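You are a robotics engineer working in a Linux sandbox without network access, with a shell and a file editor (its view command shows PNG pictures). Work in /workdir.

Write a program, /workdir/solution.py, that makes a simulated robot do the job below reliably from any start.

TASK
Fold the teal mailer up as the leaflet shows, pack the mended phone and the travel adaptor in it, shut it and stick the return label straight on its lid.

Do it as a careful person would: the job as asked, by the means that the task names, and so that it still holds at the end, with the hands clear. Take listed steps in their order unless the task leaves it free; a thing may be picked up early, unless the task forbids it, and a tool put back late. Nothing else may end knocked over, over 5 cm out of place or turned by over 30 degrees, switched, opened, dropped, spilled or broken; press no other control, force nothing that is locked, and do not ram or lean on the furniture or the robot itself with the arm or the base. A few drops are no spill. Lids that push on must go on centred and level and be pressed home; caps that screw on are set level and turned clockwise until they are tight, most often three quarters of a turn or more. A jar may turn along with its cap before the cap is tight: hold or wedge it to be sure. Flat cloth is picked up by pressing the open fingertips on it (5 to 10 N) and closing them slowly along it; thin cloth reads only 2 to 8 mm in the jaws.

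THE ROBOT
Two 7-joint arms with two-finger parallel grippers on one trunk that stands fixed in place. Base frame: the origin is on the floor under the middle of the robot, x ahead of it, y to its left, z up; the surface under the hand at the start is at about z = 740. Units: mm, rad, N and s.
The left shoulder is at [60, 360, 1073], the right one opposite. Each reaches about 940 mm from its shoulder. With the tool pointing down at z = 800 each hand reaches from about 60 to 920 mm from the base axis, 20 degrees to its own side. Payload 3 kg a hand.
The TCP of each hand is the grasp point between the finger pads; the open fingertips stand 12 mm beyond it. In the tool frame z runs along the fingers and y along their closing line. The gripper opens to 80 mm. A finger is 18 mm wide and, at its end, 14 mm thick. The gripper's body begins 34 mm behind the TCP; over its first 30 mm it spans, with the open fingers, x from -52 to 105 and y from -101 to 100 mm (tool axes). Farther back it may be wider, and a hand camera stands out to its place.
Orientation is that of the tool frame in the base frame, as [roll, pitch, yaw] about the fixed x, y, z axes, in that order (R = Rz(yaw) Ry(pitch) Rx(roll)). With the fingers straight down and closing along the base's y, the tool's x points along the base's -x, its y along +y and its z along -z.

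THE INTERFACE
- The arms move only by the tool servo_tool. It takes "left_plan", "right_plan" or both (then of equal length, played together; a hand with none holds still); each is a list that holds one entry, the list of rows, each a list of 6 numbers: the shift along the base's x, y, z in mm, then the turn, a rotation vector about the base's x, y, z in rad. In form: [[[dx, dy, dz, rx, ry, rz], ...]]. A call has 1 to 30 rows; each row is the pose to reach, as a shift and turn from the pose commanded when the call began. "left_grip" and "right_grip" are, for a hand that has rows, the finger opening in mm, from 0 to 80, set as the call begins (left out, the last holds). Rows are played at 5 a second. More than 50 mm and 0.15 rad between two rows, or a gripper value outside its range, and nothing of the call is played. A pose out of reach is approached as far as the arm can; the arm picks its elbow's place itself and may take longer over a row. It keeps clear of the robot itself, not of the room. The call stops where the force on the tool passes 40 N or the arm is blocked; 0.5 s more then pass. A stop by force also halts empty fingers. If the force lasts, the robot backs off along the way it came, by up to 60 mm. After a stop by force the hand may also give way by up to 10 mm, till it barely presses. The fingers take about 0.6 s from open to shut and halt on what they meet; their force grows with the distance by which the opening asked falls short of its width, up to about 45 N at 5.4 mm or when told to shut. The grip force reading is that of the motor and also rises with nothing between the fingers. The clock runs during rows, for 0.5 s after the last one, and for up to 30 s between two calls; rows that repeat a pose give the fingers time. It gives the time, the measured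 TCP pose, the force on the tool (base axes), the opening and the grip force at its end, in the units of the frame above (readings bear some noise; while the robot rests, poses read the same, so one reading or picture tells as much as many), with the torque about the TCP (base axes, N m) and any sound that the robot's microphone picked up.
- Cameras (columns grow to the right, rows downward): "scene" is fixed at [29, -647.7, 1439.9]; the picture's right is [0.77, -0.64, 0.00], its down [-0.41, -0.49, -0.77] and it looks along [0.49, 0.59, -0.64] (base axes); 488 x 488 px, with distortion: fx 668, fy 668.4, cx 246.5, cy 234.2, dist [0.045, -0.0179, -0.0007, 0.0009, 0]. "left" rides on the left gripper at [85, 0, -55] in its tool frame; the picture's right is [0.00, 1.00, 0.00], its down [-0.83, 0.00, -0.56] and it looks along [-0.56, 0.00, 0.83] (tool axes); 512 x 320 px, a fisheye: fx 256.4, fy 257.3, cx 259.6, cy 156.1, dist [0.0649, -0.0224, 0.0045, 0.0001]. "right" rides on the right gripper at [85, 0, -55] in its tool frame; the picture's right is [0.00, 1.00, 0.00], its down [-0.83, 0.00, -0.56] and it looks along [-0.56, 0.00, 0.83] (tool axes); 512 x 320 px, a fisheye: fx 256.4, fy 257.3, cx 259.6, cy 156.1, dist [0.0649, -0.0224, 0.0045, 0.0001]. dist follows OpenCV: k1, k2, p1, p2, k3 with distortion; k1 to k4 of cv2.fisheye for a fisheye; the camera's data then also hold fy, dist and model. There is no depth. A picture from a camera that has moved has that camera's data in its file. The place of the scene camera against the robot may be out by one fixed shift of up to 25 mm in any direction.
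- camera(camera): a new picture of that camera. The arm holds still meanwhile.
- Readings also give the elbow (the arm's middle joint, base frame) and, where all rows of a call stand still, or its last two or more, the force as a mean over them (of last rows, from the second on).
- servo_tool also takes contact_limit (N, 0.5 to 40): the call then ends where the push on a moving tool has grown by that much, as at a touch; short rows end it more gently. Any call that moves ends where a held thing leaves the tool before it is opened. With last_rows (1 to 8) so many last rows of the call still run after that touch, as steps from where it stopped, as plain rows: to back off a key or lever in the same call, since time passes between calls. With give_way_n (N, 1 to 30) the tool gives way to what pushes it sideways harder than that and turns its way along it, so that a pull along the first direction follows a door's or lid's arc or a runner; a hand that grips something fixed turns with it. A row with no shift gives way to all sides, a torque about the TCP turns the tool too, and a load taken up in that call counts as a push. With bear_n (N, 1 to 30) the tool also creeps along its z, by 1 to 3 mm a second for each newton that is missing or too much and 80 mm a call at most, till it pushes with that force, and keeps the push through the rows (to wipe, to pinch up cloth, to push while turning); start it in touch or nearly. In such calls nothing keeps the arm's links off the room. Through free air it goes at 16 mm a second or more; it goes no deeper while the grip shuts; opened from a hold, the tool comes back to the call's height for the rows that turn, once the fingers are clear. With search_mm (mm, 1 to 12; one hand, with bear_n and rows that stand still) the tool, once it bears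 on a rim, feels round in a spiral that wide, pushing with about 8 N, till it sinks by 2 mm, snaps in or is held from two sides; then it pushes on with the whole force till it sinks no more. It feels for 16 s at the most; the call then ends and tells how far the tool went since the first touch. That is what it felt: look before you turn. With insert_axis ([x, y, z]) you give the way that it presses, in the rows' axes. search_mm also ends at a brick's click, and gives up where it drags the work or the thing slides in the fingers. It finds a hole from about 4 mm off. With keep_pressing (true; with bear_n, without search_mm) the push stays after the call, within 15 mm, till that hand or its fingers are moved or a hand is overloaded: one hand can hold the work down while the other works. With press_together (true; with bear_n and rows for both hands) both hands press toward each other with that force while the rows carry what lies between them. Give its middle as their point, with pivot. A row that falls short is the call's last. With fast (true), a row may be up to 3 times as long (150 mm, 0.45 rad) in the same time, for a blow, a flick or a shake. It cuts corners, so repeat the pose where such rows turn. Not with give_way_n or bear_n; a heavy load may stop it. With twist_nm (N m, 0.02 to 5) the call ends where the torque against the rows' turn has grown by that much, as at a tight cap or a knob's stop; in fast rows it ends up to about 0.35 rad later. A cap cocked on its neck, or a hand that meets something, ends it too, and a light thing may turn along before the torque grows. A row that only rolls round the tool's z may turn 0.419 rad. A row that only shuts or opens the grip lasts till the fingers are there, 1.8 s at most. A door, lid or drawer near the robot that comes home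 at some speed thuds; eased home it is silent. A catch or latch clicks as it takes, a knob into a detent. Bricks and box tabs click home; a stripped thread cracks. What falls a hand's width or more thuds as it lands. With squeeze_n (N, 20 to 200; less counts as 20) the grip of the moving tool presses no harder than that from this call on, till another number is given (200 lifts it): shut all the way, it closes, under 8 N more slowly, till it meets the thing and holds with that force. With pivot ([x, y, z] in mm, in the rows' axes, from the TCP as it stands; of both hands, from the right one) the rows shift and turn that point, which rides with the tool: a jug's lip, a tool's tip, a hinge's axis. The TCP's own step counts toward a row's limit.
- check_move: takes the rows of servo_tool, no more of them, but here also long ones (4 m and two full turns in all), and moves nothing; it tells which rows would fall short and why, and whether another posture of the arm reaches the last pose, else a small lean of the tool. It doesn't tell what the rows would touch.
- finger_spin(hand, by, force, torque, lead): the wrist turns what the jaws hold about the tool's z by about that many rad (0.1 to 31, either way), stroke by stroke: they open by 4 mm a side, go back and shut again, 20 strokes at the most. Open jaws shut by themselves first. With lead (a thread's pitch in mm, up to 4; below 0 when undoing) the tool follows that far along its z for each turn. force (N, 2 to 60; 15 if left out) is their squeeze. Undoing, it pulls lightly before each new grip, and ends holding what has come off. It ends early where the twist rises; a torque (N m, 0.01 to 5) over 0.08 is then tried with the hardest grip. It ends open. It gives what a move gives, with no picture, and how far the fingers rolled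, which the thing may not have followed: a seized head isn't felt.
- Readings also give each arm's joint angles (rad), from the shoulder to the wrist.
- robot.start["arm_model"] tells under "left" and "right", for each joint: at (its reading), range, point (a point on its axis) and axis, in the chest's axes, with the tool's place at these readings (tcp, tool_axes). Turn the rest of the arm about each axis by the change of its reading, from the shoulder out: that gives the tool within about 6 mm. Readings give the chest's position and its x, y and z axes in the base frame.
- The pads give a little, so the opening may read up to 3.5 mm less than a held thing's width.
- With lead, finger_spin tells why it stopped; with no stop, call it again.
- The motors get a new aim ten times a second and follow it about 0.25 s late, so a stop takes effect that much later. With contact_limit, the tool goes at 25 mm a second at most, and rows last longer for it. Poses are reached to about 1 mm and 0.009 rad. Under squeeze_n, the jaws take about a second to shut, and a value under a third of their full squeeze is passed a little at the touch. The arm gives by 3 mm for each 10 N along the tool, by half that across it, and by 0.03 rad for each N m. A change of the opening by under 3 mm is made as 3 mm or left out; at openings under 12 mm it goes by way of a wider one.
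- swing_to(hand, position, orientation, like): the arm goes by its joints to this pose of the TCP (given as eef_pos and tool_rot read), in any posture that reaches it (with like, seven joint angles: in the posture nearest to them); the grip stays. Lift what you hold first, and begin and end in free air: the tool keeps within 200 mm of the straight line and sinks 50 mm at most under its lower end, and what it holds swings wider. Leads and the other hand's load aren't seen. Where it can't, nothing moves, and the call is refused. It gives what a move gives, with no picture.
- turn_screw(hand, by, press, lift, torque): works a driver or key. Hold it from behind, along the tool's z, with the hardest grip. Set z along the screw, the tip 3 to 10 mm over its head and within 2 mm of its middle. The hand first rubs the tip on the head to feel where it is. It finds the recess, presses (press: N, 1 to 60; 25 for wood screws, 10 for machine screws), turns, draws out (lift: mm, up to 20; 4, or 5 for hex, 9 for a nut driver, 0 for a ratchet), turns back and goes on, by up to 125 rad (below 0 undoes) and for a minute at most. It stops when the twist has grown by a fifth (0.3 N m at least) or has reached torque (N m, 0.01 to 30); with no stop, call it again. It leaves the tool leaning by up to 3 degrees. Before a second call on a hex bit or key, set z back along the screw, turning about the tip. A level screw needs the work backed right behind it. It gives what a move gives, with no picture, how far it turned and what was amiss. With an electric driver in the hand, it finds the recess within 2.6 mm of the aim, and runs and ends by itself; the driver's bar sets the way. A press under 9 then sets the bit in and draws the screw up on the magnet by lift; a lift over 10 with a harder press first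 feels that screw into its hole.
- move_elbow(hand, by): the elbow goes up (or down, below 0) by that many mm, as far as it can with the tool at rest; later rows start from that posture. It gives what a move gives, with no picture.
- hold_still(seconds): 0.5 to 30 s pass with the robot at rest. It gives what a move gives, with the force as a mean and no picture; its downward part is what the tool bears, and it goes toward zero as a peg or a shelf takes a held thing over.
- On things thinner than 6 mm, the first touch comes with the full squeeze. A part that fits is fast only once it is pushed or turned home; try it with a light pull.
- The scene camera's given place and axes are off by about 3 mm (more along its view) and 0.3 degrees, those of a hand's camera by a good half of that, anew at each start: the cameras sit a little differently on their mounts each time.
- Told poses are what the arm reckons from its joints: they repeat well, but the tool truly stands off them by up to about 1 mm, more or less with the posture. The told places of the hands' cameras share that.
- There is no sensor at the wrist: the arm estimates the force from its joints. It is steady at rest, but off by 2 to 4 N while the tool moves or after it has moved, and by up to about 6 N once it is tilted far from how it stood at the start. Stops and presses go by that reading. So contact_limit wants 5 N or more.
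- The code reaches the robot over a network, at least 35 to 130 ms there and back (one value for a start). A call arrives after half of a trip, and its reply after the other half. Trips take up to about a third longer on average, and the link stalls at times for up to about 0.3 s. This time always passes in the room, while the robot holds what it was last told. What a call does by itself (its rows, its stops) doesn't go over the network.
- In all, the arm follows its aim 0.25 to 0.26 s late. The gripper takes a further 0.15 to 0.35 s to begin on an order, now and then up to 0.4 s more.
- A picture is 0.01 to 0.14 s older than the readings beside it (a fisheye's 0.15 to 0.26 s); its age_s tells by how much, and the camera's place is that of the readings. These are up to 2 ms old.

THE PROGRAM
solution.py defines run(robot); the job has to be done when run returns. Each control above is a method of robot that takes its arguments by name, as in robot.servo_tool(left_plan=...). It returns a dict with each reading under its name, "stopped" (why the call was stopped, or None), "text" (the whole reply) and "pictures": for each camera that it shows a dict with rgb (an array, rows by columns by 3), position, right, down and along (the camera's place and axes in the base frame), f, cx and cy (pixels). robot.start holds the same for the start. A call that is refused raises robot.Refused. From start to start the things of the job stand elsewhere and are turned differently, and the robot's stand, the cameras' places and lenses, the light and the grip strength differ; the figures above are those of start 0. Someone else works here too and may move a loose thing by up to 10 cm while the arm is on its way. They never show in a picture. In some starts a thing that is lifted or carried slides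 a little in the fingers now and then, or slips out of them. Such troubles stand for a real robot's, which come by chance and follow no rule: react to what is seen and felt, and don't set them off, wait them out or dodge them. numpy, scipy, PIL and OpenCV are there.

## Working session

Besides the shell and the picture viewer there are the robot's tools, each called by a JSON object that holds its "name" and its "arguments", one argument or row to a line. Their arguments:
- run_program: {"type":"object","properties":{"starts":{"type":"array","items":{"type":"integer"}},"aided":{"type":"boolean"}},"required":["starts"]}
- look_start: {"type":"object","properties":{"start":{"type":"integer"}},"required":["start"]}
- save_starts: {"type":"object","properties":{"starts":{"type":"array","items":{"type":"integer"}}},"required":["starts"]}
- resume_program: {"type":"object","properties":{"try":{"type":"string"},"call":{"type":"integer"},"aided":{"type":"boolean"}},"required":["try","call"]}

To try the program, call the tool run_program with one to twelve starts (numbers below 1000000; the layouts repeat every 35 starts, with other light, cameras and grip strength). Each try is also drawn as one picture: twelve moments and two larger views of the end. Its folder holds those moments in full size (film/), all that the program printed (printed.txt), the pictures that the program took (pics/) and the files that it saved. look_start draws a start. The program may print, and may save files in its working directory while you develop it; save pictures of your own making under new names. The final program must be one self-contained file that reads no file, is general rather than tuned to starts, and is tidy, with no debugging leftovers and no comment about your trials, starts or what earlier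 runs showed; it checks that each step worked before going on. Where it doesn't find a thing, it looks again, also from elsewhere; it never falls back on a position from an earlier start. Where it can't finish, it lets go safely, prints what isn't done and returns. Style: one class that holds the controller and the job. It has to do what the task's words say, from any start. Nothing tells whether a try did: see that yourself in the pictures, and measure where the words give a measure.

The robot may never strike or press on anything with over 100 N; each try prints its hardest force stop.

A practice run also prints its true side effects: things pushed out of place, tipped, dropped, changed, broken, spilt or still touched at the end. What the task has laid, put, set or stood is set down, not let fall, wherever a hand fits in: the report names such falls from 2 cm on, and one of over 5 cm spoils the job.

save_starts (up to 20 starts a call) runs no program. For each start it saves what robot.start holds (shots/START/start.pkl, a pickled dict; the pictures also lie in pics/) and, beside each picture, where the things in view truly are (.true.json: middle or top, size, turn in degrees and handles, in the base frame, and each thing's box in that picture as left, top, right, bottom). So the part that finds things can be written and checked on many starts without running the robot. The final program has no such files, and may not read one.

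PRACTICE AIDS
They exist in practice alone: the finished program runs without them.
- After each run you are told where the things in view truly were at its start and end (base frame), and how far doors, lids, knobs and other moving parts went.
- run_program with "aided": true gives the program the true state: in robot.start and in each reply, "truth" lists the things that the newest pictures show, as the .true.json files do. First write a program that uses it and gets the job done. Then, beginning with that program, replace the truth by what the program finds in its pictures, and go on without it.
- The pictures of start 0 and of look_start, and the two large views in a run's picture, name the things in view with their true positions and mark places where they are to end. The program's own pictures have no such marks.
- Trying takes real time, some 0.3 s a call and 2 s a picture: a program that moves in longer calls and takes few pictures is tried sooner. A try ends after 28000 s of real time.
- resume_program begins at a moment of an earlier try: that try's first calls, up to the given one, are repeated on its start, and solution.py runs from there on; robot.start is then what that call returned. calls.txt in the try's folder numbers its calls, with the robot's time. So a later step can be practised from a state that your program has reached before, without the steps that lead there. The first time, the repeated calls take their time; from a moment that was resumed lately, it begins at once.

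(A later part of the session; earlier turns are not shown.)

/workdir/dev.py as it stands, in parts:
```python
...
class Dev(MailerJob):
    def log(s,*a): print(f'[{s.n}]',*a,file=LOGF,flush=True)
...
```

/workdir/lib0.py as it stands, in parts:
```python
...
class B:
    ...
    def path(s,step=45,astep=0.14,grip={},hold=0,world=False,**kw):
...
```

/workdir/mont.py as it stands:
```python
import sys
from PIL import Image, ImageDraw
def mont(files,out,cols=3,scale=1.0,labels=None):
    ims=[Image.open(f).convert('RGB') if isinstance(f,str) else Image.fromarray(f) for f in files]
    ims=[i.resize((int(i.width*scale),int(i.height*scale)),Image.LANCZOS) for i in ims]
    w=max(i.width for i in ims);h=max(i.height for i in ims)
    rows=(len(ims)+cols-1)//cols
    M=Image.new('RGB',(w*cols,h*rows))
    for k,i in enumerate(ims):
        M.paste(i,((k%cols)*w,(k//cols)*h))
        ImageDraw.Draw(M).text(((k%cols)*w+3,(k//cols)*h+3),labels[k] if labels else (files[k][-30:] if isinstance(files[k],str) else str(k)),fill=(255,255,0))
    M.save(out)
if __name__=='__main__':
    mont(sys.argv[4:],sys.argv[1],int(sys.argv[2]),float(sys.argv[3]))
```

```bash
cd /workdir && cat dev.py mk2.py lg.sh cl.py; wc runs/147_*/log.txt
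```

```text
import pickle,base64,traceback,os,time
np.set_printoptions(precision=1,suppress=True,linewidth=200)
LONG={'front':'front wall','back':'back wall','lid':'lid','flap':'tuck flap'}
for _h in SIDE: LONG.update({_h+' front ear':_h+' front ear',_h+' back ear':_h+' back ear',_h+' wing':_h+' lid wing',_h+' outer':_h+' outer wall',_h+' top':_h+' wall top',_h+' inner':_h+' inner wall'})
TRUE={'phone':'mended phone','adaptor':'travel adaptor','label':'return label'}
class Spy:
    def __init__(s,r,job): s.r=r; s.job=job; s.start=r.start; s.Refused=r.Refused
    def __getattr__(s,name):
        def call(**kw):
            j=s.job
            try: out=getattr(s.r,name)(**kw)
            except s.Refused as e: j.log('refused',name,str(e)[:80]); raise
            j.n+=1
            if name=='check_move': j.why=out['text'][:170]; return out
            for t in out.get('truth') or []: j.th[t['name']]=dict(t,n=j.n)
            ex=[l[:330] for l in out['text'].split('\n') if l and not l.startswith(('left_','right_','chest','clock','left joints allow','right joints allow','stops so'))]
            if name!='camera':
                if ex: j.log('#',ex,*([np.array(out[h+'_joint angles']).round(2).tolist() for h in SIDE] if 'reach' in out['text'] else []))
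                j.calls.append((j.n,name,{h:(j.box,out[h+'_eef_pos'],out[h+'_tool_rot'],out[h+'_ft_force'],out[h+'_width']) for h in SIDE if h+'_plan' in kw or kw.get('hand')==h},sys._getframe(1).f_back and [f.name+':'+str(f.lineno) for f in traceback.extract_stack() if f.name not in('go','move','call','run','jaws','lift')][-2:]))
            return out
        return call
import sys
class Dev(MailerJob):
    def log(s,*a): print(f'[{s.n}]',*a,file=LOGF,flush=True)
    def view_of(s,hand,picture):
        v=super().view_of(hand,picture); v.raw=(hand,picture,s.last and {k:x for k,x in s.last.items() if k not in('pictures','truth','text')}); v.n=s.n; return v
    def keep(s,kind,views,**kw):
        pickle.dump(dict(kind=kind,step=s.step,views=[v.raw for v in views],box=s.box,folds=dict(s.folds),mount=dict(s.mount),truth=dict(s.th),things=dict(s.things),**kw),open(f'see_{s.n:03d}_{kind}.pkl','wb'))
    def err(s,P,name):
        t=s.th.get(name)
        if P is None or not t: return 'none'
        T=at(*t['centre'][:2],740)@rz(t['yaw']); d=inv(T)@P; m={'mended phone':180,'travel adaptor':90}.get(name,360)
        return '(%.1f %.1f %.1f)'%(*d[:2,3],(yaw_of(d)+m/2)%m-m/2)+('' if t['n']>=s.n-1 else 'old')
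    def fit(s,*a,**k):
        r=super().fit(*a,**k); s.share=r[1]; return r
    def measure(s,views,doubts):
        s.keep('measure',views,doubts=doubts); e0=s.err(s.box,'teal mailer'); ok=super().measure(views,doubts); o=[]
        for n,l in LONG.items():
            t=s.th.get('teal mailer '+l)
            if t and t['n']>=s.n-1 and (abs(t['now']-s.folds.get(n,0))>4 or n in(doubts or {})): o.append(f"{n}={s.folds.get(n,0):.0f}/{t['now']:.0f}")
        s.log('measure',ok,f'{max(s.shares):.2f}',s.shares[1:],e0,'->',s.err(s.box,'teal mailer'),*o); s.shares=[]; return ok
    def fit_mailer(s,*a):
        r=super().fit_mailer(*a); s.shares=getattr(s,'shares',[])+[round(float(r[0]),2)]; return r
    def find_blank(s,views):
        p=super().find_blank(views); s.log('blank',f'{s.share:.2f}',s.err(p,'teal mailer'),None if p is None else (p[:2,3],round(yaw_of(p)))); return p
    def calibrate(s,views):
        s.keep('calibrate',views); super().calibrate(views); s.log('calibrated',f'{s.share:.2f}',s.err(s.box,'teal mailer'),*[m[:3,3] for m in s.mount.values()])
    def map_table(s,views):
        s.keep('map',views); super().map_table(views); s.log('edge %.0f end %.0f'%(s.edge,s.end))
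    def fit_thing(s,name,views,pose):
        if len(views)==1: s.keep(name,views,pose=pose)
        p=super().fit_thing(name,views,pose); s.log(name,f'{s.share:.2f}',s.err(p,TRUE[name]),pose[:2,3]); return p
    def label_offset(s,place):
        p=super().label_offset(place); s.log('label offset',f'{s.share:.2f}',p[:2,3],round(yaw_of(p),1),s.err(place@p,'return label')); return p
    def A(s,tag,cam='scene'):
        s.robot.camera(camera=cam); o=[]
        for n,l in LONG.items():
            t=s.th.get('teal mailer '+l)
            if t and t['n']==s.n and abs(t['now'])>3: o.append(''.join(w[0] for w in n.split()).replace('f','F' if n=='front' else 'K' if n=='flap' else 'f')+'=%.1f'%t['now'])
        s.log(tag,*o,s.err(s.box,'teal mailer'),*[f"{h[0]}{apply(inv(s.box),apply(s.pose(h),vec(0,0,12)))} F{norm(s.force(h)):.0f} w{s.width(h):.0f}" for h in SIDE])
    def postures_for(s,hand,path):
        r=super().postures_for(hand,path)
        if r[0][1]<0.75 and sys._getframe(1).f_code.co_name=='poise': s.log('posture',hand,round(r[0][1],2))
        return r
    def can_follow(s,hand,path):
        r=super().can_follow(hand,path)
        if not r: s.log('cannot follow',s.why,[f.name+':'+str(f.lineno) for f in traceback.extract_stack() if f.name not in('poise','reach','can_follow')][-1])
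        return r
    def stages(s):
        S=super().stages(); names=[f.__name__ for v in S.values() for f in v]; s.began=False
        if FIRST=='experiment': return {'experiment':[lambda: experiment(s)]}
        def wrapped(f):
            def g():
                n=f.__name__
                if not s.began and n!=FIRST: return
                s.began=True; s.step=n; s.save(n)
                s.log('==',n,round(s.last['clock']),round(time.time()-T0))
                try: f()
                except Trouble as e:
                    s.log('TROUBLE',e,[f'{f.name}:{f.lineno}' for f in traceback.extract_tb(e.__traceback__)][1:4])
                    for c in('scene','left','right'): s.robot.camera(camera=c)
                    s.A('state'); raise
            return g
        keep=names[names.index(FIRST):names.index(LAST)+1]
        return {k:[wrapped(f) for f in v] for k,v in S.items() if any(f.__name__ in keep for f in v)}
    def sits_well(s,name,grip):
        r=super().sits_well(name,grip); s.log('sits well',name,r,getattr(s,'or_',None)); return r
    def sample(s,views,colour,points):
        r=super().sample(views,colour,points)
        if colour=='orange' and len(points)<2000: s.or_=(round(float((r>0.2).mean()),3),round(float(np.isnan(r).mean()),2),round(float(np.nan_to_num(r).max()),2))
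        return r
    def recover(s):
        s.save('recover'); s.log('recover'); super().recover()
    def save(s,n):
        while os.path.exists(n+'.pkl'): n+='_'
        pickle.dump({n:v for n,v in s.__dict__.items() if n not in('robot','last','grid','calls','began')},open(n+'.pkl','wb'))
def run(robot):
    global LOGF,T0; LOGF=open('log.txt','w'); j=Dev(robot); j.n=0; j.th={}; j.step='start'; T0=time.time()
    if STATE: j.__dict__.update(pickle.loads(base64.b64decode(STATE)))
    j.robot=Spy(robot,j); j.calls=[]; j.last=robot.start; j.aim={h:j.pose(h) for h in SIDE} if FIRST=="experiment" else j.aim
    try: j.work(); j.save('end')
    finally: pickle.dump(j.calls,open('calls.pkl','wb'))
"""python3 mk2.py first last [run_folder [pklname]] : dev build"""
import sys,glob,pickle,base64,zlib
first,last=sys.argv[1:3]; src=''.join(open(f).read() for f in sorted(glob.glob('src/*.py'))); state=None
if len(sys.argv)>3:
    d=glob.glob(f'runs/*{sys.argv[3]}')[0]; raw=open(f'{d}/{sys.argv[4] if len(sys.argv)>4 else first}.pkl','rb').read()
    state=base64.b64encode(zlib.compress(raw)).decode(); print('resume',d.split('/')[1],'call',pickle.loads(raw)['n'],len(state))
open('solution.py','w').write(src+open('dev.py').read().replace('base64.b64decode(STATE)','__import__("zlib").decompress(base64.b64decode(STATE))')+f'\nFIRST,LAST={first!r},{last!r}\nSTATE={state!r}\n')
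cat runs/$1*/log.txt | sed 's/ [lr][fb]e=[0-9.]*//g; s/ [lr]w=[-0-9.]*//g; s/  */ /g; s/; the commanded pose is now the measured one//; s/(the readings are from after the stop)//' | cut -c1-170
"""cl.py run a b : calls"""
import sys,glob,pickle,numpy as np
from scipy.spatial.transform import Rotation as R
np.set_printoptions(precision=1,suppress=True,linewidth=200)
d=glob.glob(f'runs/*{sys.argv[1]}*')[0]; a,b=int(sys.argv[2]),int(sys.argv[3])
for n,name,hs,where in pickle.load(open(d+'/calls.pkl','rb')):
    if a<=n<=b:
        for h,(box,p,r,f,w) in hs.items():
            M=R.from_euler('xyz',r).as_matrix(); tip=np.array(p)+M[:,2]*12
            q=np.linalg.inv(box)@np.r_[tip,1]
            print(n,name[:5],h[0],q[:3].round(1),'F',(box[:3,:3].T@f).round(0),'w',w,where[-1] if where else '')
  122  1284  7458 runs/147_start1046/log.txt
   93  1144  6439 runs/147_start1049/log.txt
   80  1280  7177 runs/147_start2108/log.txt
   94  1066  5916 runs/147_start2117/log.txt
   86   858  4831 runs/147_start2123/log.txt
  475  5632 31821 total
```

```bash
cd /workdir && for r in 1046 1049 2117 2123; do echo "--- $r"; grep -n -E "reach|posture|cannot|TROUBLE|refused|recover" runs/147_start$r/log.txt | cut -c1-420; done
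```

```text
--- 1046
74:[582] refused swing_to it found no way there; nothing moved
75:[582] refused swing_to it found no way there; nothing moved
76:[582] refused swing_to it found no way there; nothing moved
77:[582] refused swing_to it found no way there; nothing moved
78:[582] refused swing_to it found no way there; nothing moved
79:[582] refused swing_to it found no way there; nothing moved
80:[582] refused swing_to it found no way there; nothing moved
81:[582] refused swing_to it found no way there; nothing moved
82:[582] refused swing_to it found no way there; nothing moved
83:[582] refused swing_to it found no way there; nothing moved
84:[582] refused swing_to it found no way there; nothing moved
85:[582] refused swing_to it found no way there; nothing moved
86:[582] refused swing_to it found no way there; nothing moved
87:[582] refused swing_to it found no way there; nothing moved
88:[582] refused swing_to it found no way there; nothing moved
89:[582] refused swing_to it found no way there; nothing moved
90:[582] refused swing_to it found no way there; nothing moved
91:[582] refused swing_to it found no way there; nothing moved
92:[582] refused swing_to it found no way there; nothing moved
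93:[582] refused swing_to it found no way there; nothing moved
94:[582] refused swing_to it found no way there; nothing moved
95:[582] refused swing_to it found no way there; nothing moved
96:[582] refused swing_to it found no way there; nothing moved
97:[583] refused swing_to it found no way there; nothing moved
98:[583] refused swing_to it found no way there; nothing moved
99:[583] refused swing_to it found no way there; nothing moved
100:[583] refused swing_to it found no way there; nothing moved
101:[583] refused swing_to it found no way there; nothing moved
102:[583] refused swing_to it found no way there; nothing moved
103:[583] refused swing_to it found no way there; nothing moved
104:[583] refused swing_to it found no way there; nothing moved
105:[584] refused swing_to it found no way there; nothing moved
106:[585] # ['right hand out of reach, approached as far as the arm can: row 6 (row 6: joint 6, 7 at its end (1 is at the shoulder); short by 17.0 mm and 0.14 rad)'] [-1.88, 0.21, 1.93, 2.41, -0.28, 0.83, 0.25] [2.48, -0.29, -1.66, 2.48, 1.3, -0.58, 2.08]
107:[585] TROUBLE a pose is out of reach ['stick_label:1758', 'reach:421', 'move:279']
109:[589] recover
110:[590] refused swing_to it found no way there; nothing moved
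111:[590] refused swing_to it found no way there; nothing moved
112:[590] refused swing_to it found no way there; nothing moved
113:[590] refused swing_to it found no way there; nothing moved
114:[590] refused swing_to it found no way there; nothing moved
115:[590] refused swing_to it found no way there; nothing moved
116:[590] refused swing_to it found no way there; nothing moved
--- 1049
24:[111] posture right -0.21
25:[113] cannot follow right hand would fall short: row 16 (row 16: the arm is stretched; short by 19.0 mm and 0.105 rad; no clear posture reaches the last pose from here; it does with the tool hold_front:1139
26:[115] cannot follow right hand would fall short: row 16 (row 16: the arm is stretched; short by 19.0 mm and 0.105 rad; no clear posture reaches the last pose from here; it does with the tool hold_front:1139
27:[137] # ['right hand out of reach, approached as far as the arm can: row 8 (row 8: the arm is stretched; short by 9.0 mm and 0.052 rad)'] [-0.56, -0.08, 0.48, 2.41, 0.05, 0.8, -0.12] [0.33, 1.44, 0.78, 0.53, -0.05, 1.67, -0.79]
67:[480] # ['right hand out of reach, approached as far as the arm can: row 5 (row 5: the arm would meet the other arm; short by 3.0 mm and 0.0 rad)'] [-0.3, 0.09, 0.46, 2.46, -0.19, 0.39, 0.32] [-0.37, 0.77, 1.43, 2.0, -0.79, 0.88, -0.18]
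68:[480] TROUBLE a pose is out of reach ['right_wing:1550', 'home:427', 'reach:420']
70:[484] recover
71:[486] # ['right hand out of reach, approached as far as the arm can: row 1 (row 1: the arm would meet the other arm; short by 4.0 mm and 0.0 rad)'] [-0.3, 0.09, 0.46, 2.46, -0.19, 0.39, 0.32] [-0.37, 0.77, 1.43, 2.0, -0.79, 0.87, -0.18]
--- 2117
29:[148] posture right -0.42
30:[150] cannot follow right hand would fall short: row 16 (row 16: the arm is stretched; short by 12.0 mm and 0.07 rad; no clear posture reaches the last pose from here; it does with the tool  hold_front:1139
31:[152] cannot follow right hand would fall short: row 16 (row 16: the arm is stretched; short by 12.0 mm and 0.07 rad; no clear posture reaches the last pose from here; it does with the tool  hold_front:1139
32:[170] # ['right hand out of reach, approached as far as the arm can: row 9 (row 9: the arm is stretched; short by 12.0 mm and 0.07 rad)'] [-0.58, -0.08, 0.53, 2.4, 0.06, 0.81, -0.1] [0.22, 1.56, 1.19, 0.5, -0.45, 1.76, -0.72]
39:[234] posture right 0.67
--- 2123
```

```bash
cd /workdir && sed -n '/raise_right/,$p' runs/147_start2108/log.txt | cut -c1-400
```

```text
[252] == raise_right 432 978
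[261] # ["stopped in row 4 (left hand): the force on the tool changed by as much as was asked; the commanded pose now lies on the row's line, as far along as the tool got"]
[267] measure True 0.93 [0.6, 0.73, 0.6] (-0.5 0.7 0.1) -> (0.8 0.8 0.2)
[267] == clamp_left 460 1054
[290] measure True 0.94 [] (0.8 -0.2 0.2) -> (1.8 -0.0 0.2)
[312] measure True 0.92 [0.56, 0.56] (0.8 -0.0 1.2) -> (1.8 0.7 -0.3) back=91/91
[312] == roll_right 532 1226
[332] # ['stopped in row 3 (right hand): the force on the tool passed its limit at 50 N (the readings are from after the stop); the commanded pose is now the measured one']
[342] # ['stopped in row 2 (right hand): the force on the tool passed its limit at 55 N (the readings are from after the stop); the commanded pose is now the measured one']
[343] # ['stopped in row 2 (right hand): the held thing left the tool; the commanded pose is now the measured one']
[353] # ['stopped in row 2 (right hand): the force on the tool passed its limit at 60 N (the readings are from after the stop); the commanded pose is now the measured one']
[363] # ['stopped in row 2 (right hand): the force on the tool passed its limit at 48 N (the readings are from after the stop); the commanded pose is now the measured one']
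[373] # ['stopped in row 2 (right hand): the force on the tool passed its limit at 60 N (the readings are from after the stop); the commanded pose is now the measured one']
[383] # ['stopped in row 2 (right hand): the force on the tool passed its limit at 54 N (the readings are from after the stop); the commanded pose is now the measured one']
[387] TROUBLE the right tab does not click home ['roll_right:1442', 'seat_tab:1428']
[391] state F=79.9 b=80.2 lfe=69.7 lbe=80.5 rfe=89.7 rbe=89.7 ro=90.1 rt=64.5 ri=115.3 (-0.0 -9.3 -0.3) l[-74.5 -31.   53.8] F4 w46 r[84.9 -9.4 22.4] F1 w9
[391] recover
[404] measure False 0.90 [0.14, 0.15, 0.15, 0.9] (-0.3 -31.6 5.7) -> (2.4 0.1 -0.2) front=40/40 back=75/76 lid=-1/-0 flap=3/0 left front ear=83/67 left back ear=83/80 left wing=-1/-4 left outer=2/0 left top=-1/0 left inner=-1/0 right wing=-1/-3 right inner=67/69
[409] measure True 0.96 [0.96, 0.96, 0.95, 0.96, 0.96, 0.96, 0.95, 0.96, 0.96, 0.96, 0.96, 0.96, 0.96, 0.96, 0.96, 0.96] (2.4 0.1 -0.2) -> (2.5 -0.3 -0.2) back=76/76 lid=-1/-0 flap=-0/0 left front ear=83/67 left back ear=82/80 left wing=-3/-4 left outer=1/0 left top=0/0 left inner=-1/0 right wing=-3/-3
[409] == raise_right 726 1581
[416] == clamp_left 740 1595
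[417] posture right 0.42
[417] refused swing_to it found no way there; nothing moved
[417] refused swing_to it found no way there; nothing moved
[417] posture right 0.42
[419] cannot follow right hand would fall short: row 1, 2, 3 (row 1: the arm would meet the other arm; short by 26.0 mm and 0.0 rad; no clear posture reaches the last pose from here; it does hold_front:1139
[421] cannot follow right hand would fall short: row 1, 2, 3 (row 1: the arm would meet the other arm; short by 24.0 mm and 0.0 rad; no clear posture reaches the last pose from here; it does hold_front:1139
[423] # ['right hand out of reach, approached as far as the arm can: row 2 (row 2: the arm would meet the other arm; short by 5.0 mm and 0.0 rad)'] [0.32, 0.4, 0.02, 2.39, 0.81, 0.39, -2.11] [-0.3, 0.74, 1.35, 1.76, -0.76, 1.29, -0.2]
[423] TROUBLE a pose is out of reach ['clamp_left:1355', 'hold_front:1139', 'reach:421']
[427] state F=88.1 b=73.4 lfe=67.7 lbe=80.5 lw=-3.6 rfe=84.4 rbe=83.8 ri=68.8 (5.6 -1.0 -0.2) l[-53.7 -51.5  36.6] F5 w3 r[ 59.2 -48.8 284.5] F2 w38
[427] recover
[432] measure True 0.90 [] (5.6 -1.0 -0.2) -> (2.1 1.2 0.0) front=88/88 back=73/73 lid=-2/-0 flap=-0/0 left front ear=83/68 left back ear=81/80 left wing=-2/-4 left outer=1/0 left top=0/0 left inner=-1/0 right front ear=79/84 right wing=-1/-3
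[432] == raise_right 754 1632
[432] == clamp_left 754 1632
[433] posture right 0.45
[433] refused swing_to it found no way there; nothing moved
[433] refused swing_to it found no way there; nothing moved
[433] posture right 0.44
[435] cannot follow right hand would fall short: row 1, 2, 3 (row 1: the arm would meet the other arm; short by 26.0 mm and 0.0 rad; no clear posture reaches the last pose from here; it does hold_front:1139
[437] cannot follow right hand would fall short: row 1, 2, 3 (row 1: the arm would meet the other arm; short by 27.0 mm and 0.0 rad; no clear posture reaches the last pose from here; it does hold_front:1139
[439] # ['right hand out of reach, approached as far as the arm can: row 2 (row 2: the arm would meet the other arm; short by 5.0 mm and 0.0 rad)'] [0.32, 0.4, 0.02, 2.39, 0.81, 0.39, -2.11] [-0.28, 0.75, 1.34, 1.74, -0.76, 1.29, -0.21]
[439] TROUBLE a pose is out of reach ['clamp_left:1355', 'hold_front:1139', 'reach:421']
[443] state F=88.2 b=73.3 lfe=67.7 lbe=80.5 lw=-3.6 rfe=84.4 rbe=83.8 ri=68.8 (2.1 1.2 0.0) l[-50.3 -53.2  36.6] F3 w3 r[ 59.1 -48.7 284. ] F1 w38
[446] # ['stopped in row 1 (left hand): the held thing left the tool; the commanded pose is now the measured one']
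[447] # ['stopped in row 2 (left hand): the held thing left the tool; the commanded pose is now the measured one']
[448] # ['stopped in row 4 (left hand): the held thing left the tool; the commanded pose is now the measured one']
[451] # ['stopped in row 4 (left hand): the held thing left the tool; the commanded pose is now the measured one']
```

```bash
cd /workdir && python3 cl.py 147_start2108 288 392 | cut -c1-110; ls runs/147_start2108/pics | sed -n 1,200p | tr '\n' ' '
```

```text
289 servo l [-116.8   14.7  228. ] F [ 1.  2. -0.] w 79.6 reach:421
291 servo l [-118.2   14.4  278.5] F [ 2.  2. -2.] w 79.6 rise:295
292 swing l [-124.9   -2.2  287.6] F [ 3.  2. -0.] w 79.6 swing:380
294 servo l [-123.7   -1.6   90.4] F [2. 3. 2.] w 61.6 reach:421
295 servo l [-74.9  -1.7  89.2] F [-2.  3. -0.] w 61.6 clamp_left:1358
296 servo l [-73.2 -28.7  53.7] F [ 3.  6. 15.] w 61.9 clamp_left:1359
297 servo l [-73.8 -27.7  52.3] F [ 1. -1. 18.] w 46.6 clamp_left:1361
298 servo r [ 34.3 -52.1  34.6] F [-1. -0. -0.] w 14.8 release:1161
299 servo r [ 34.3 -52.1  34.8] F [-1.  1. -0.] w 4.0 release:1162
300 servo r [ 34.3 -52.4  34.1] F [-0. -0.  0.] w 14.9 release:1161
301 servo r [ 34.4 -52.3  34.4] F [-1.  1. -0.] w 4.0 release:1162
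302 servo r [ 34.5 -52.6  34.6] F [-0. -0.  0.] w 14.9 release:1161
303 servo r [ 34.  -51.8  34.6] F [-1.  1.  0.] w 3.2 release:1162
304 servo r [ 34.  -52.4  34.6] F [-0. -2. -0.] w 26.3 release:1165
305 servo r [ 34.5 -60.1  72.3] F [0. 0. 1.] w 26.3 part:1172
306 servo r [ 34.6 -60.5  72.8] F [1. 1. 1.] w 0.0 part:1173
307 servo r [ 34.6 -92.3 104.8] F [-0.  0. -0.] w 0.0 let_go:1183
308 servo r [ 33.8 -92.1 278.2] F [-1. -1. -1.] w 0.0 rise:295
309 swing r [116.6  14.7 278.3] F [-1. -1.  1.] w 0.0 swing:380
311 servo r [116.7  15.4 228.5] F [ 0. -2.  0.] w 79.6 reach:421
313 servo r [115.6  17.8 278.2] F [-1. -2. -1.] w 79.6 rise:295
314 swing r [224.9 -10.1 281. ] F [-1.  0.  2.] w 79.6 swing:380
316 servo r [225.4  -9.6  44.4] F [-1.  0.  2.] w 0.0 reach:421
317 servo r [111.8  -9.8  94.3] F [1. 1. 2.] w 0.0 roll_side:1378
318 servo r [112.1 -10.   94.5] F [1. 1. 2.] w 40.0 roll_side:1380
319 servo r [76.6 -9.7 38.3] F [-0.  0.  4.] w 40.1 roll_side:1382
320 servo r [76.3 -9.6 27.3] F [-0.  0.  1.] w 40.1 roll_side:1389
321 servo r [ 81.4 -10.   26.6] F [-2.  1. -1.] w 25.0 roll_side:1390
322 servo r [84.3 -9.8 22.3] F [-2.  1.  1.] w 25.0 pinch_wall:1397
323 servo r [ 84.8 -10.   22.6] F [3. 0. 2.] w 9.2 pinch_wall:1398
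324 servo l [-73.7 -30.8  53. ] F [3. 3. 5.] w 46.1 ease_clamp:1434
325 servo l [-73.6 -30.7  53.4] F [4. 4. 1.] w 46.1 ease_clamp:1436
326 servo l [-73.7 -30.7  53.5] F [4. 3. 0.] w 45.9 ease_clamp:1436
327 servo r [84.2 -9.3 22.6] F [-0. -0.  1.] w 14.2 press:1408
328 servo r [83.9 -8.6 21.6] F [ 4. -3. 20.] w 14.0 press:1408
329 servo r [84.7 -9.1 21.8] F [-1.  1.  5.] w 13.9 press:1408
330 servo r [84.7 -9.  21.9] F [ 2. -1.  5.] w 9.4 press:1408
331 servo r [83.7 -8.6 21.8] F [ 6. -4. 27.] w 10.6 press:1408
332 servo r [84.5 -7.6 21.8] F [2. 0. 4.] w 10.3 press:1408
333 servo r [82.8 -7.7 21.8] F [ 6. -0. 23.] w 9.2 press:1408
334 servo r [83.3 -9.8 22.1] F [1. 1. 4.] w 16.2 press:1408
335 servo r [83.3 -9.8 22.1] F [1. 1. 4.] w 16.2 pinch_wall:1397
336 servo r [83.4 -9.6 22.1] F [1. 2. 2.] w 9.4 pinch_wall:1398
337 servo r [ 83.1 -10.2  22.5] F [1. 1. 1.] w 12.4 press:1408
338 servo r [82.3 -9.7 22.3] F [ 6. -4. 22.] w 12.8 press:1408
339 servo r [82.7 -9.8 22.4] F [1. 1. 5.] w 12.4 press:1408
340 servo r [82.9 -9.9 22.4] F [0. 1. 4.] w 9.5 press:1408
341 servo r [82.6 -9.7 22.2] F [ 8. -5. 27.] w 9.5 press:1408
342 servo r [82.2 -8.2 22.3] F [1. 1. 2.] w 9.5 press:1408
343 servo r [82.3 -8.  22.3] F [0. 1. 1.] w 9.0 press:1408
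344 servo r [82.4 -7.4 22.3] F [ 1.  1. 22.] w 9.2 press:1408
345 servo r [ 84.3 -10.   22.5] F [-0.  1. -0.] w 16.2 press:1408
346 servo r [ 84.2 -10.1  22.5] F [ 0.  1. -0.] w 16.4 pinch_wall:1397
347 servo r [84.2 -9.3 22.7] F [-1.  2. -1.] w 9.2 pinch_wall:1398
348 servo r [ 84.4 -10.1  22.9] F [-0. -0. -1.] w 14.4 press:1408
349 servo r [83.1 -8.2 22.5] F [ 2. -3. 19.] w 14.4 press:1408
350 servo r [84.4 -9.5 22.7] F [-1.  1.  3.] w 14.4 press:1408
351 servo r [84.5 -9.2 22.6] F [0. 0. 4.] w 9.2 press:1408
352 servo r [84.2 -8.9 22.5] F [ 5. -6. 26.] w 9.2 press:1408
353 servo r [84.4 -7.  22.5] F [1. 1. 1.] w 9.2 press:1408
354 servo r [84.  -7.1 22.5] F [ 6.  2. 24.] w 9.2 press:1408
355 servo r [ 83.4 -11.4  22.7] F [-0.  0.  1.] w 16.4 press:1408
356 servo r [ 83.4 -11.3  22.7] F [-0. -0.  1.] w 16.4 pinch_wall:1397
357 servo r [ 83.8 -11.2  22.8] F [-1.  1. -1.] w 9.2 pinch_wall:1398
358 servo r [ 83.3 -11.2  22.8] F [ 1. -0.  2.] w 14.2 press:1408
359 servo r [ 82.1 -10.   22.4] F [ 4. -2. 21.] w 14.0 press:1408
360 servo r [ 83.  -11.1  22.5] F [ 1. -0.  5.] w 13.7 press:1408
361 servo r [ 83.4 -11.7  22.5] F [ 1. -1.  5.] w 9.9 press:1408
362 servo r [ 82.6 -10.9  22.1] F [ 8. -6. 27.] w 10.4 press:1408
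363 servo r [ 81.5 -10.3  22.2] F [ 2. -1.  4.] w 9.7 press:1408
364 servo r [ 81.3 -10.3  21.9] F [ 3. -6. 24.] w 9.9 press:1408
365 servo r [ 85.1 -10.1  22.3] F [ 0. -1.  2.] w 16.0 press:1408
366 servo r [ 85.1 -10.   22.3] F [ 1. -1.  2.] w 16.0 pinch_wall:1397
367 servo r [85.1 -9.4 22.4] F [ 0. -0.  1.] w 9.0 pinch_wall:1398
368 servo r [84.9 -9.5 22.8] F [ 1. -2.  3.] w 14.4 press:1408
369 servo r [83.9 -9.  22.6] F [ 3. -3. 21.] w 14.0 press:1408
370 servo r [84.3 -9.5 22.5] F [0. 0. 5.] w 13.9 press:1408
371 servo r [84.7 -9.7 22.4] F [ 2. -2.  7.] w 9.2 press:1408
372 servo r [84.6 -9.2 22.3] F [ 5. -5. 26.] w 9.2 press:1408
373 servo r [85.3 -7.5 22.4] F [0. 1. 4.] w 9.2 press:1408
374 servo r [84.5 -7.3 22.3] F [ 7. -2. 27.] w 9.2 press:1408
375 servo r [ 83.2 -10.9  22.4] F [-1.  0.  2.] w 16.4 press:1408
376 servo r [ 83.1 -10.9  22.4] F [-1.  0.  2.] w 16.4 pinch_wall:1397
377 servo r [ 83.2 -10.6  22.5] F [-1.  1.  1.] w 9.0 pinch_wall:1398
378 servo r [ 82.9 -10.5  22.6] F [-1. -0.  3.] w 14.2 press:1408
379 servo r [80.  -9.4 22.4] F [-2. -1. 20.] w 14.0 press:1408
380 servo r [ 82.1 -10.4  22.5] F [-1. -0.  7.] w 14.0 press:1408
381 servo r [ 82.9 -10.8  22.4] F [-1. -1.  5.] w 9.2 press:1408
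382 servo r [ 82.5 -10.6  22.4] F [ 6. -6. 28.] w 9.2 press:1408
383 servo r [ 82.3 -10.2  22.3] F [1. 0. 3.] w 9.2 press:1408
384 servo r [81.9 -9.8 22.3] F [ 4. -7. 26.] w 9.2 press:1408
385 servo r [84.8 -9.3 22.5] F [-1. -1.  1.] w 16.2 press:1408
386 servo r [84.8 -9.3 22.5] F [-0. -1.  1.] w 16.2 pinch_wall:1397
387 servo r [84.9 -9.4 22.4] F [-0. -1.  0.] w 9.0 pinch_wall:1398
392 servo r [84.4 -9.2 23.3] F [ 0. -0.  3.] w 49.9 clear_hand:1810
000_left.json 000_left.png 000_right.json 000_right.png 000_scene.json 000_scene.png 002_left.json 002_left.png 003_right.json 003_right.png 006_left.json 006_left.png 007_right.json 007_right.png 009_left.json 009_left.png 010_right.json 010_right.png 013_left.json 013_left.png 014_right.json 014_right.png 016_left.json 016_left.png 017_right.json 017_right.png 020_left.json 020_left.png 021_right.json 021_right.png 023_left.json 023_left.png 024_right.json 024_right.png 030_left.json 030_left.png 032_left.json 032_left.png 037_left.json 037_left.png 043_left.json 043_left.png 050_left.json 050_left.png 053_left.json 053_left.png 062_left.json 062_left.png 070_left.json 070_left.png 071_right.json 071_right.png 081_left.json 081_left.png 082_right.json 082_right.png 093_left.json 093_left.png 094_right.json 094_right.png 103_left.json 103_left.png 104_right.json 104_right.png 115_left.json 115_left.png 116_right.json 116_right.png 155_right.json 155_right.png 186_left.json 186_left.png 227_left.json 227_left.png 247_right.json 247_right.png 291_right.json 291_right.png 307_right.json 307_right.png 331_left.json 331_left.png 355_right.json 355_right.png 436_scene.json 436_scene.png 437_left.json 437_left.png 438_right.json 438_right.png 439_scene.json 439_scene.png 452_left.json 452_left.png 457_left.json 457_left.png 475_scene.json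 475_scene.png 476_left.json 476_left.png 477_right.json 477_right.png 478_scene.json 478_scene.png 483_right.json 483_right.png 493_scene.json 493_scene.png 494_left.json 494_left.png 495_right.json 495_right.png 496_scene.json 496_scene.png 
```

```bash
cd /workdir && grep -n -A6 "== clamp_left" runs/147_start2123/log.txt | cut -c1-200; python3 - <<'E'
import re
for r in (2123,):
    t=open(f'/workdir/runs/147_start{r}/log.txt').read()
    print(re.findall(r'\[(\d+)\] == (clamp_left|roll_right|raise_left)',t))
E
```

```text
35:[265] == clamp_left 446 975
36-[286] measure True 0.90 [] (-0.4 -0.1 -0.2) -> (1.5 1.2 0.2)
37-[304] measure True 0.80 [0.47, 0.47] (-0.5 0.1 2.2) -> (-0.1 0.9 -0.0) back=92/92
38-[304] == roll_right 506 1118
39-[324] # ['stopped in row 2 (right hand): the force on the tool passed its limit at 54 N (the readings are from after the stop); the commanded pose is now the measured one']
40-[334] # ['stopped in row 2 (right hand): the force on the tool passed its limit at 56 N (the readings are from after the stop); the commanded pose is now the measured one']
41-[335] # ['heard: click']
[('265', 'clamp_left'), ('304', 'roll_right'), ('350', 'raise_left')]
```

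```bash
cd /workdir && d=runs/147_start2108/pics && python3 mont.py v/a.png 2 1.8 $d/355_right.png $d/437_left.png $d/438_right.png $d/452_left.png && python3 cl.py 147_start2123 286 340 | cut -c1-110 | grep -v -E "release|part|let_go|rise|swing"
```

```text
290 servo l [-124.7   -1.8   90.1] F [0. 1. 0.] w 62.0 reach:421
291 servo l [-74.6  -1.8  89.3] F [-2.  1. -2.] w 62.0 clamp_left:1358
292 servo l [-73.9 -29.4  53. ] F [-0.  3. 17.] w 62.5 clamp_left:1359
293 servo l [-73.4 -27.1  51.5] F [ 1. -0. 21.] w 47.5 clamp_left:1361
303 servo r [116.3  13.8 228. ] F [-1.  1.  2.] w 80.0 reach:421
308 servo r [224.8  -9.7  44.5] F [-1. -2.  2.] w 0.0 reach:421
309 servo r [112.3  -9.8  94.6] F [ 1. -0.  2.] w 0.0 roll_side:1378
310 servo r [112.2  -9.9  94.8] F [2. 1. 2.] w 39.8 roll_side:1380
311 servo r [ 75.9 -10.2  39.1] F [-2.  1.  3.] w 40.2 roll_side:1382
312 servo r [75.2 -9.9 27.7] F [-2.  2.  2.] w 40.0 roll_side:1389
313 servo r [ 81.3 -10.   26.8] F [-4.  1. -1.] w 24.5 roll_side:1390
314 servo r [83.4 -9.8 22.9] F [-3.  1.  1.] w 24.2 pinch_wall:1397
315 servo r [ 84.7 -10.2  23.1] F [-2.  2.  1.] w 9.0 pinch_wall:1398
316 servo l [-73.5 -31.   52.3] F [-1.  0.  6.] w 47.0 ease_clamp:1434
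317 servo l [-73.6 -31.   52.3] F [-1.  0.  5.] w 47.0 ease_clamp:1436
318 servo l [-73.8 -31.3  52.7] F [-2.  1.  4.] w 47.0 ease_clamp:1436
319 servo r [ 83.6 -10.1  22.8] F [-4. -0. -0.] w 14.5 press:1408
320 servo r [83.1 -9.5 22.2] F [ 1. -5. 19.] w 14.0 press:1408
321 servo r [83.5 -9.6 22.3] F [-4. -1.  4.] w 14.2 press:1408
322 servo r [84.8 -9.7 22.2] F [-1. -2.  7.] w 10.0 press:1408
323 servo r [84.5 -9.3 22.1] F [ 7. -7. 30.] w 10.5 press:1408
324 servo r [85.3 -8.  22.3] F [2. 1. 6.] w 9.5 press:1408
325 servo r [84.  -7.8 22.1] F [ 8. -1. 26.] w 10.0 press:1408
326 servo r [ 83.7 -10.1  22.4] F [-0.  2.  4.] w 16.0 press:1408
327 servo r [ 83.7 -10.1  22.4] F [-0.  2.  4.] w 16.0 pinch_wall:1397
328 servo r [ 83.5 -10.7  22.4] F [0. 1. 1.] w 9.2 pinch_wall:1398
329 servo r [ 83.3 -10.6  22.6] F [-1.  1. -0.] w 14.5 press:1408
330 servo r [ 81.6 -10.4  22.1] F [ 5. -5. 22.] w 14.5 press:1408
331 servo r [ 82.5 -10.6  22.3] F [-0.  1.  4.] w 14.5 press:1408
332 servo r [ 83.6 -10.6  22.4] F [1. 0. 5.] w 10.8 press:1408
333 servo r [ 83.1 -10.2  22.2] F [ 7. -6. 27.] w 11.0 press:1408
334 servo r [82.7 -9.  22.1] F [3. 1. 5.] w 9.8 press:1408
335 servo r [82.8 -8.8 19.9] F [ 4. -2. 22.] w 10.5 press:1408
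336 servo r [ 84.2 -10.4  22.1] F [-1.  1.  0.] w 15.5 press:1408
337 servo r [82.8 -9.7 20. ] F [ 3. -4. 20.] w 15.5 press:1408
338 servo r [ 84.  -10.2  22.2] F [-1.  2.  0.] w 15.5 press:1408
339 servo r [ 84.6 -10.1  91.6] F [-0.  2.  1.] w 29.5 seat_tab:1423
340 servo l [-74.  -33.8  55.8] F [-0.  1. -1.] w 57.5 roll_right:1444
```

View /workdir/v/a.png

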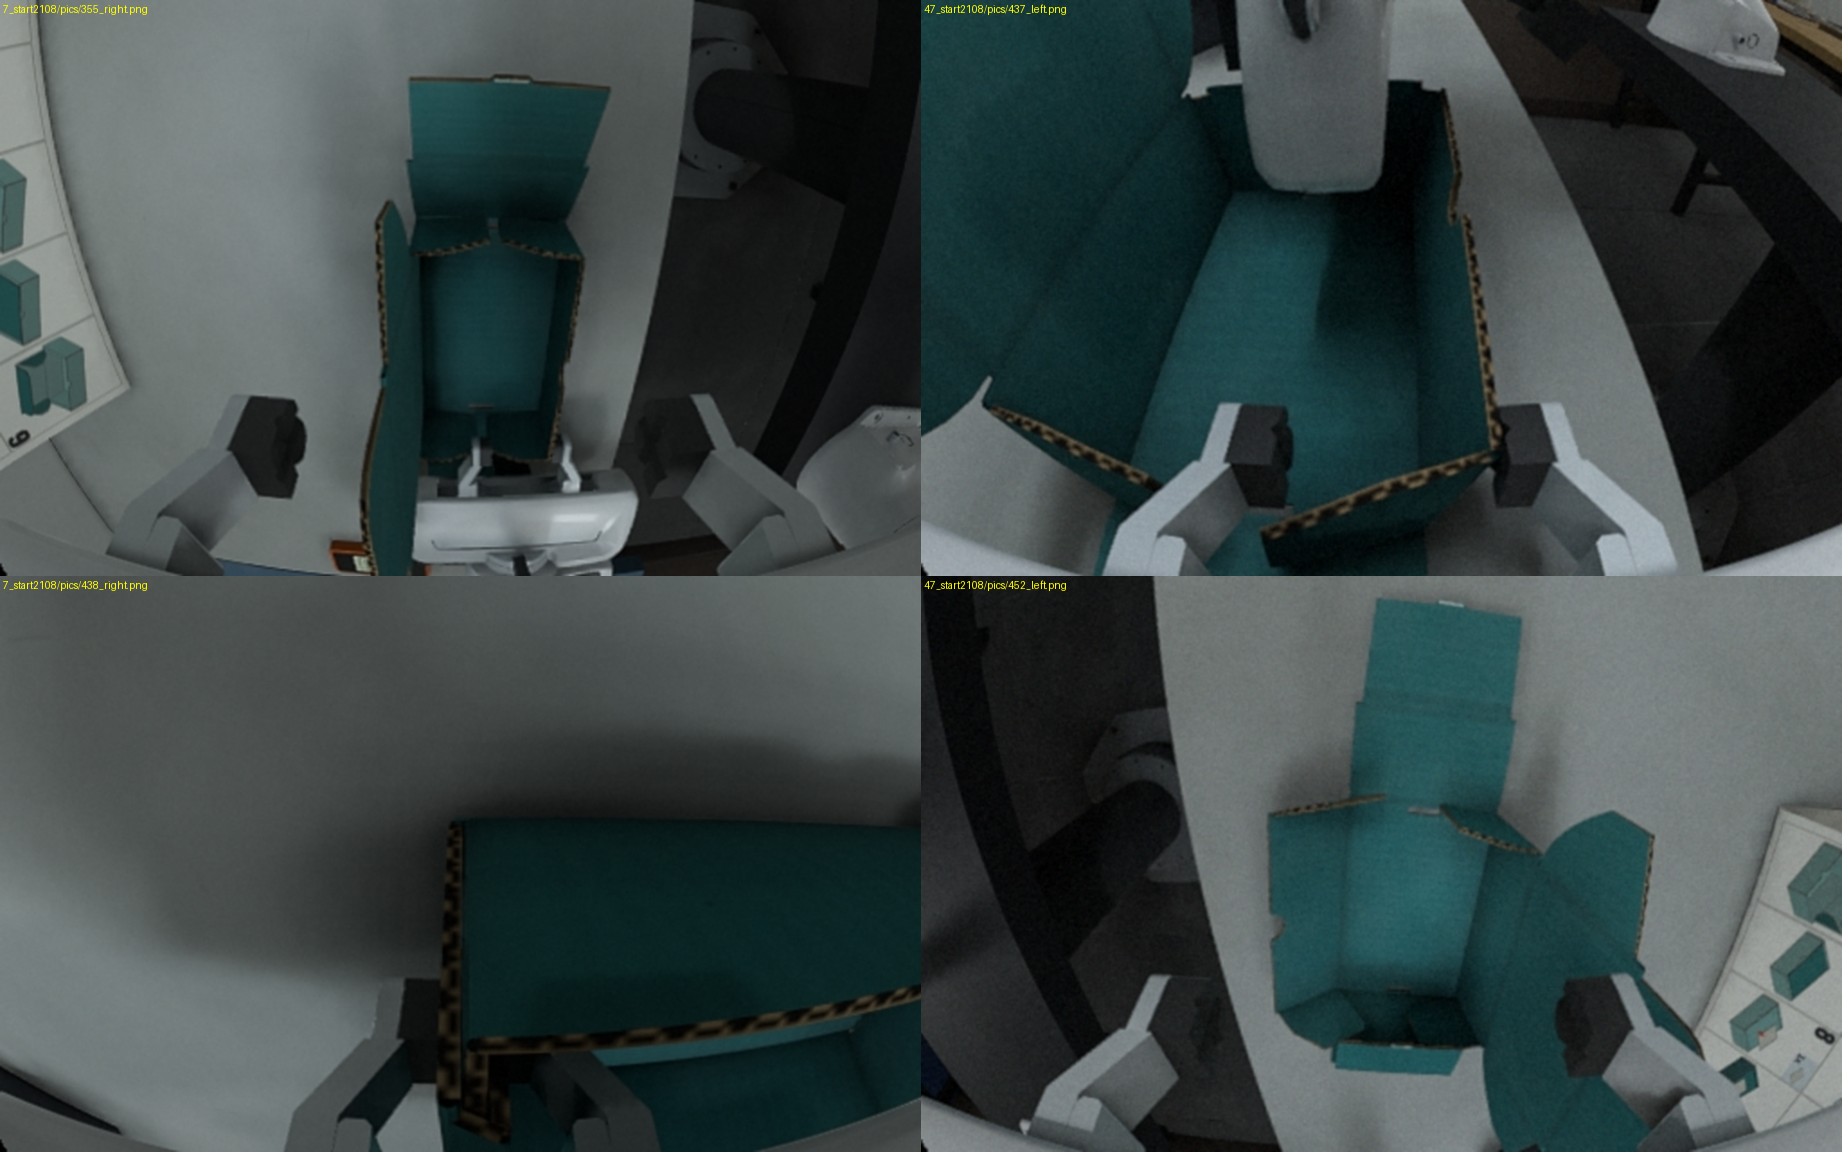

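```bash
cd /workdir && sed -n 318,326p runs/143_start1052/calls.txt | cut -c1-260; ls runs/143_start1052; grep -c . runs/143_start1052/calls.txt
```

```text
318 521.8 s servo_tool
319 523.2 s servo_tool
320 524.4 s servo_tool
321 525.6 s servo_tool
322 527.8 s servo_tool
323 530.6 s servo_tool
324 532.6 s servo_tool
325 533.4 s servo_tool
326 535.0 s servo_tool
calls.txt
film.png
printed.txt
solution.py
715
```

```bash
cd /workdir && python3 - <<'E'
import glob,re,os
for d in sorted(glob.glob('runs/1[2-4]*')):
    f=d+'/log.txt'
    if not os.path.exists(f): continue
    t=open(f).read(); o=[]
    for st in ('roll_right','roll_left'):
        for m in re.finditer(r'== %s.*?(?=\n\[\d+\] ==|\Z)'%st,t,re.S):
            s=m.group(0); o.append(st[5]+':'+''.join('c' if 'heard: click' in l else 'S' if 'passed its limit' in l else 'l' if 'as much as was asked' in l else 'T' if 'TROUBLE' in l else '' for l in s.split('\n')))
    if o: print(d[5:],*o,end=' | ')
E
```

```text
120_start33 r:SS | 121_start33 r:SSc | 123_start14 r:c l:c | 123_start17 r:Sc l:c | 123_start18 r:lc l:c | 123_start19 r:lc l:c | 123_start22 r:lc l:c | 123_start23 r:c l:Sc | 123_start27 r:c l:SSc | 123_start33 r:Sc l:Sc | 123_start8 r:SS | 123_start9 r:SSSSSST r:c l:Sc | 130_start0 r:c l:c | 130_start10 r:c l:c | 130_start13 r:c l:T l:lSS l:lSS | 130_start14 r:lSc l:c | 130_start17 r:Sc l:c | 130_start21 r:lSc l:c | 130_start22 r:Sc l:c | 130_start31 r:lc l:c | 130_start33 r:Sc l:c | 130_start4 r:lSc l:c | 130_start8 r:c l:c | 134_start0 r:lSc l:c | 134_start1 r:Sc l:SSSc | 134_start10 r:c l:c | 134_start18 r:lSc l:Sc | 134_start2 r:Sc l:c | 134_start21 r:lc l:c | 134_start3 r:c l:SSc | 134_start31 r:lSSc l:Sc | 134_start5 r:SSc l:Sc | 139_start22 r:SSc | 140_start11 r:lc l:c | 140_start13 r:c l:c | 140_start15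 r:Sc l:SSSc | 140_start16 r:c l:Sc | 140_start20 r:lc l:c | 140_start22 r:SSc l:c | 140_start24 r:lSSc l:T l:T l:T | 140_start25 r:Sc l:SSc | 140_start26 r:Sc l:c | 140_start6 r:c l:SSc | 140_start7 r:SSc l:SSc | 141_start24 l:c | 142_start24 l:c | 147_start1046 r:c l:c | 147_start1049 r:c l:Sc | 147_start2108 r:SSSSSST | 147_start2117 r:c l:c | 147_start2123 r:SSc l:c | 
```

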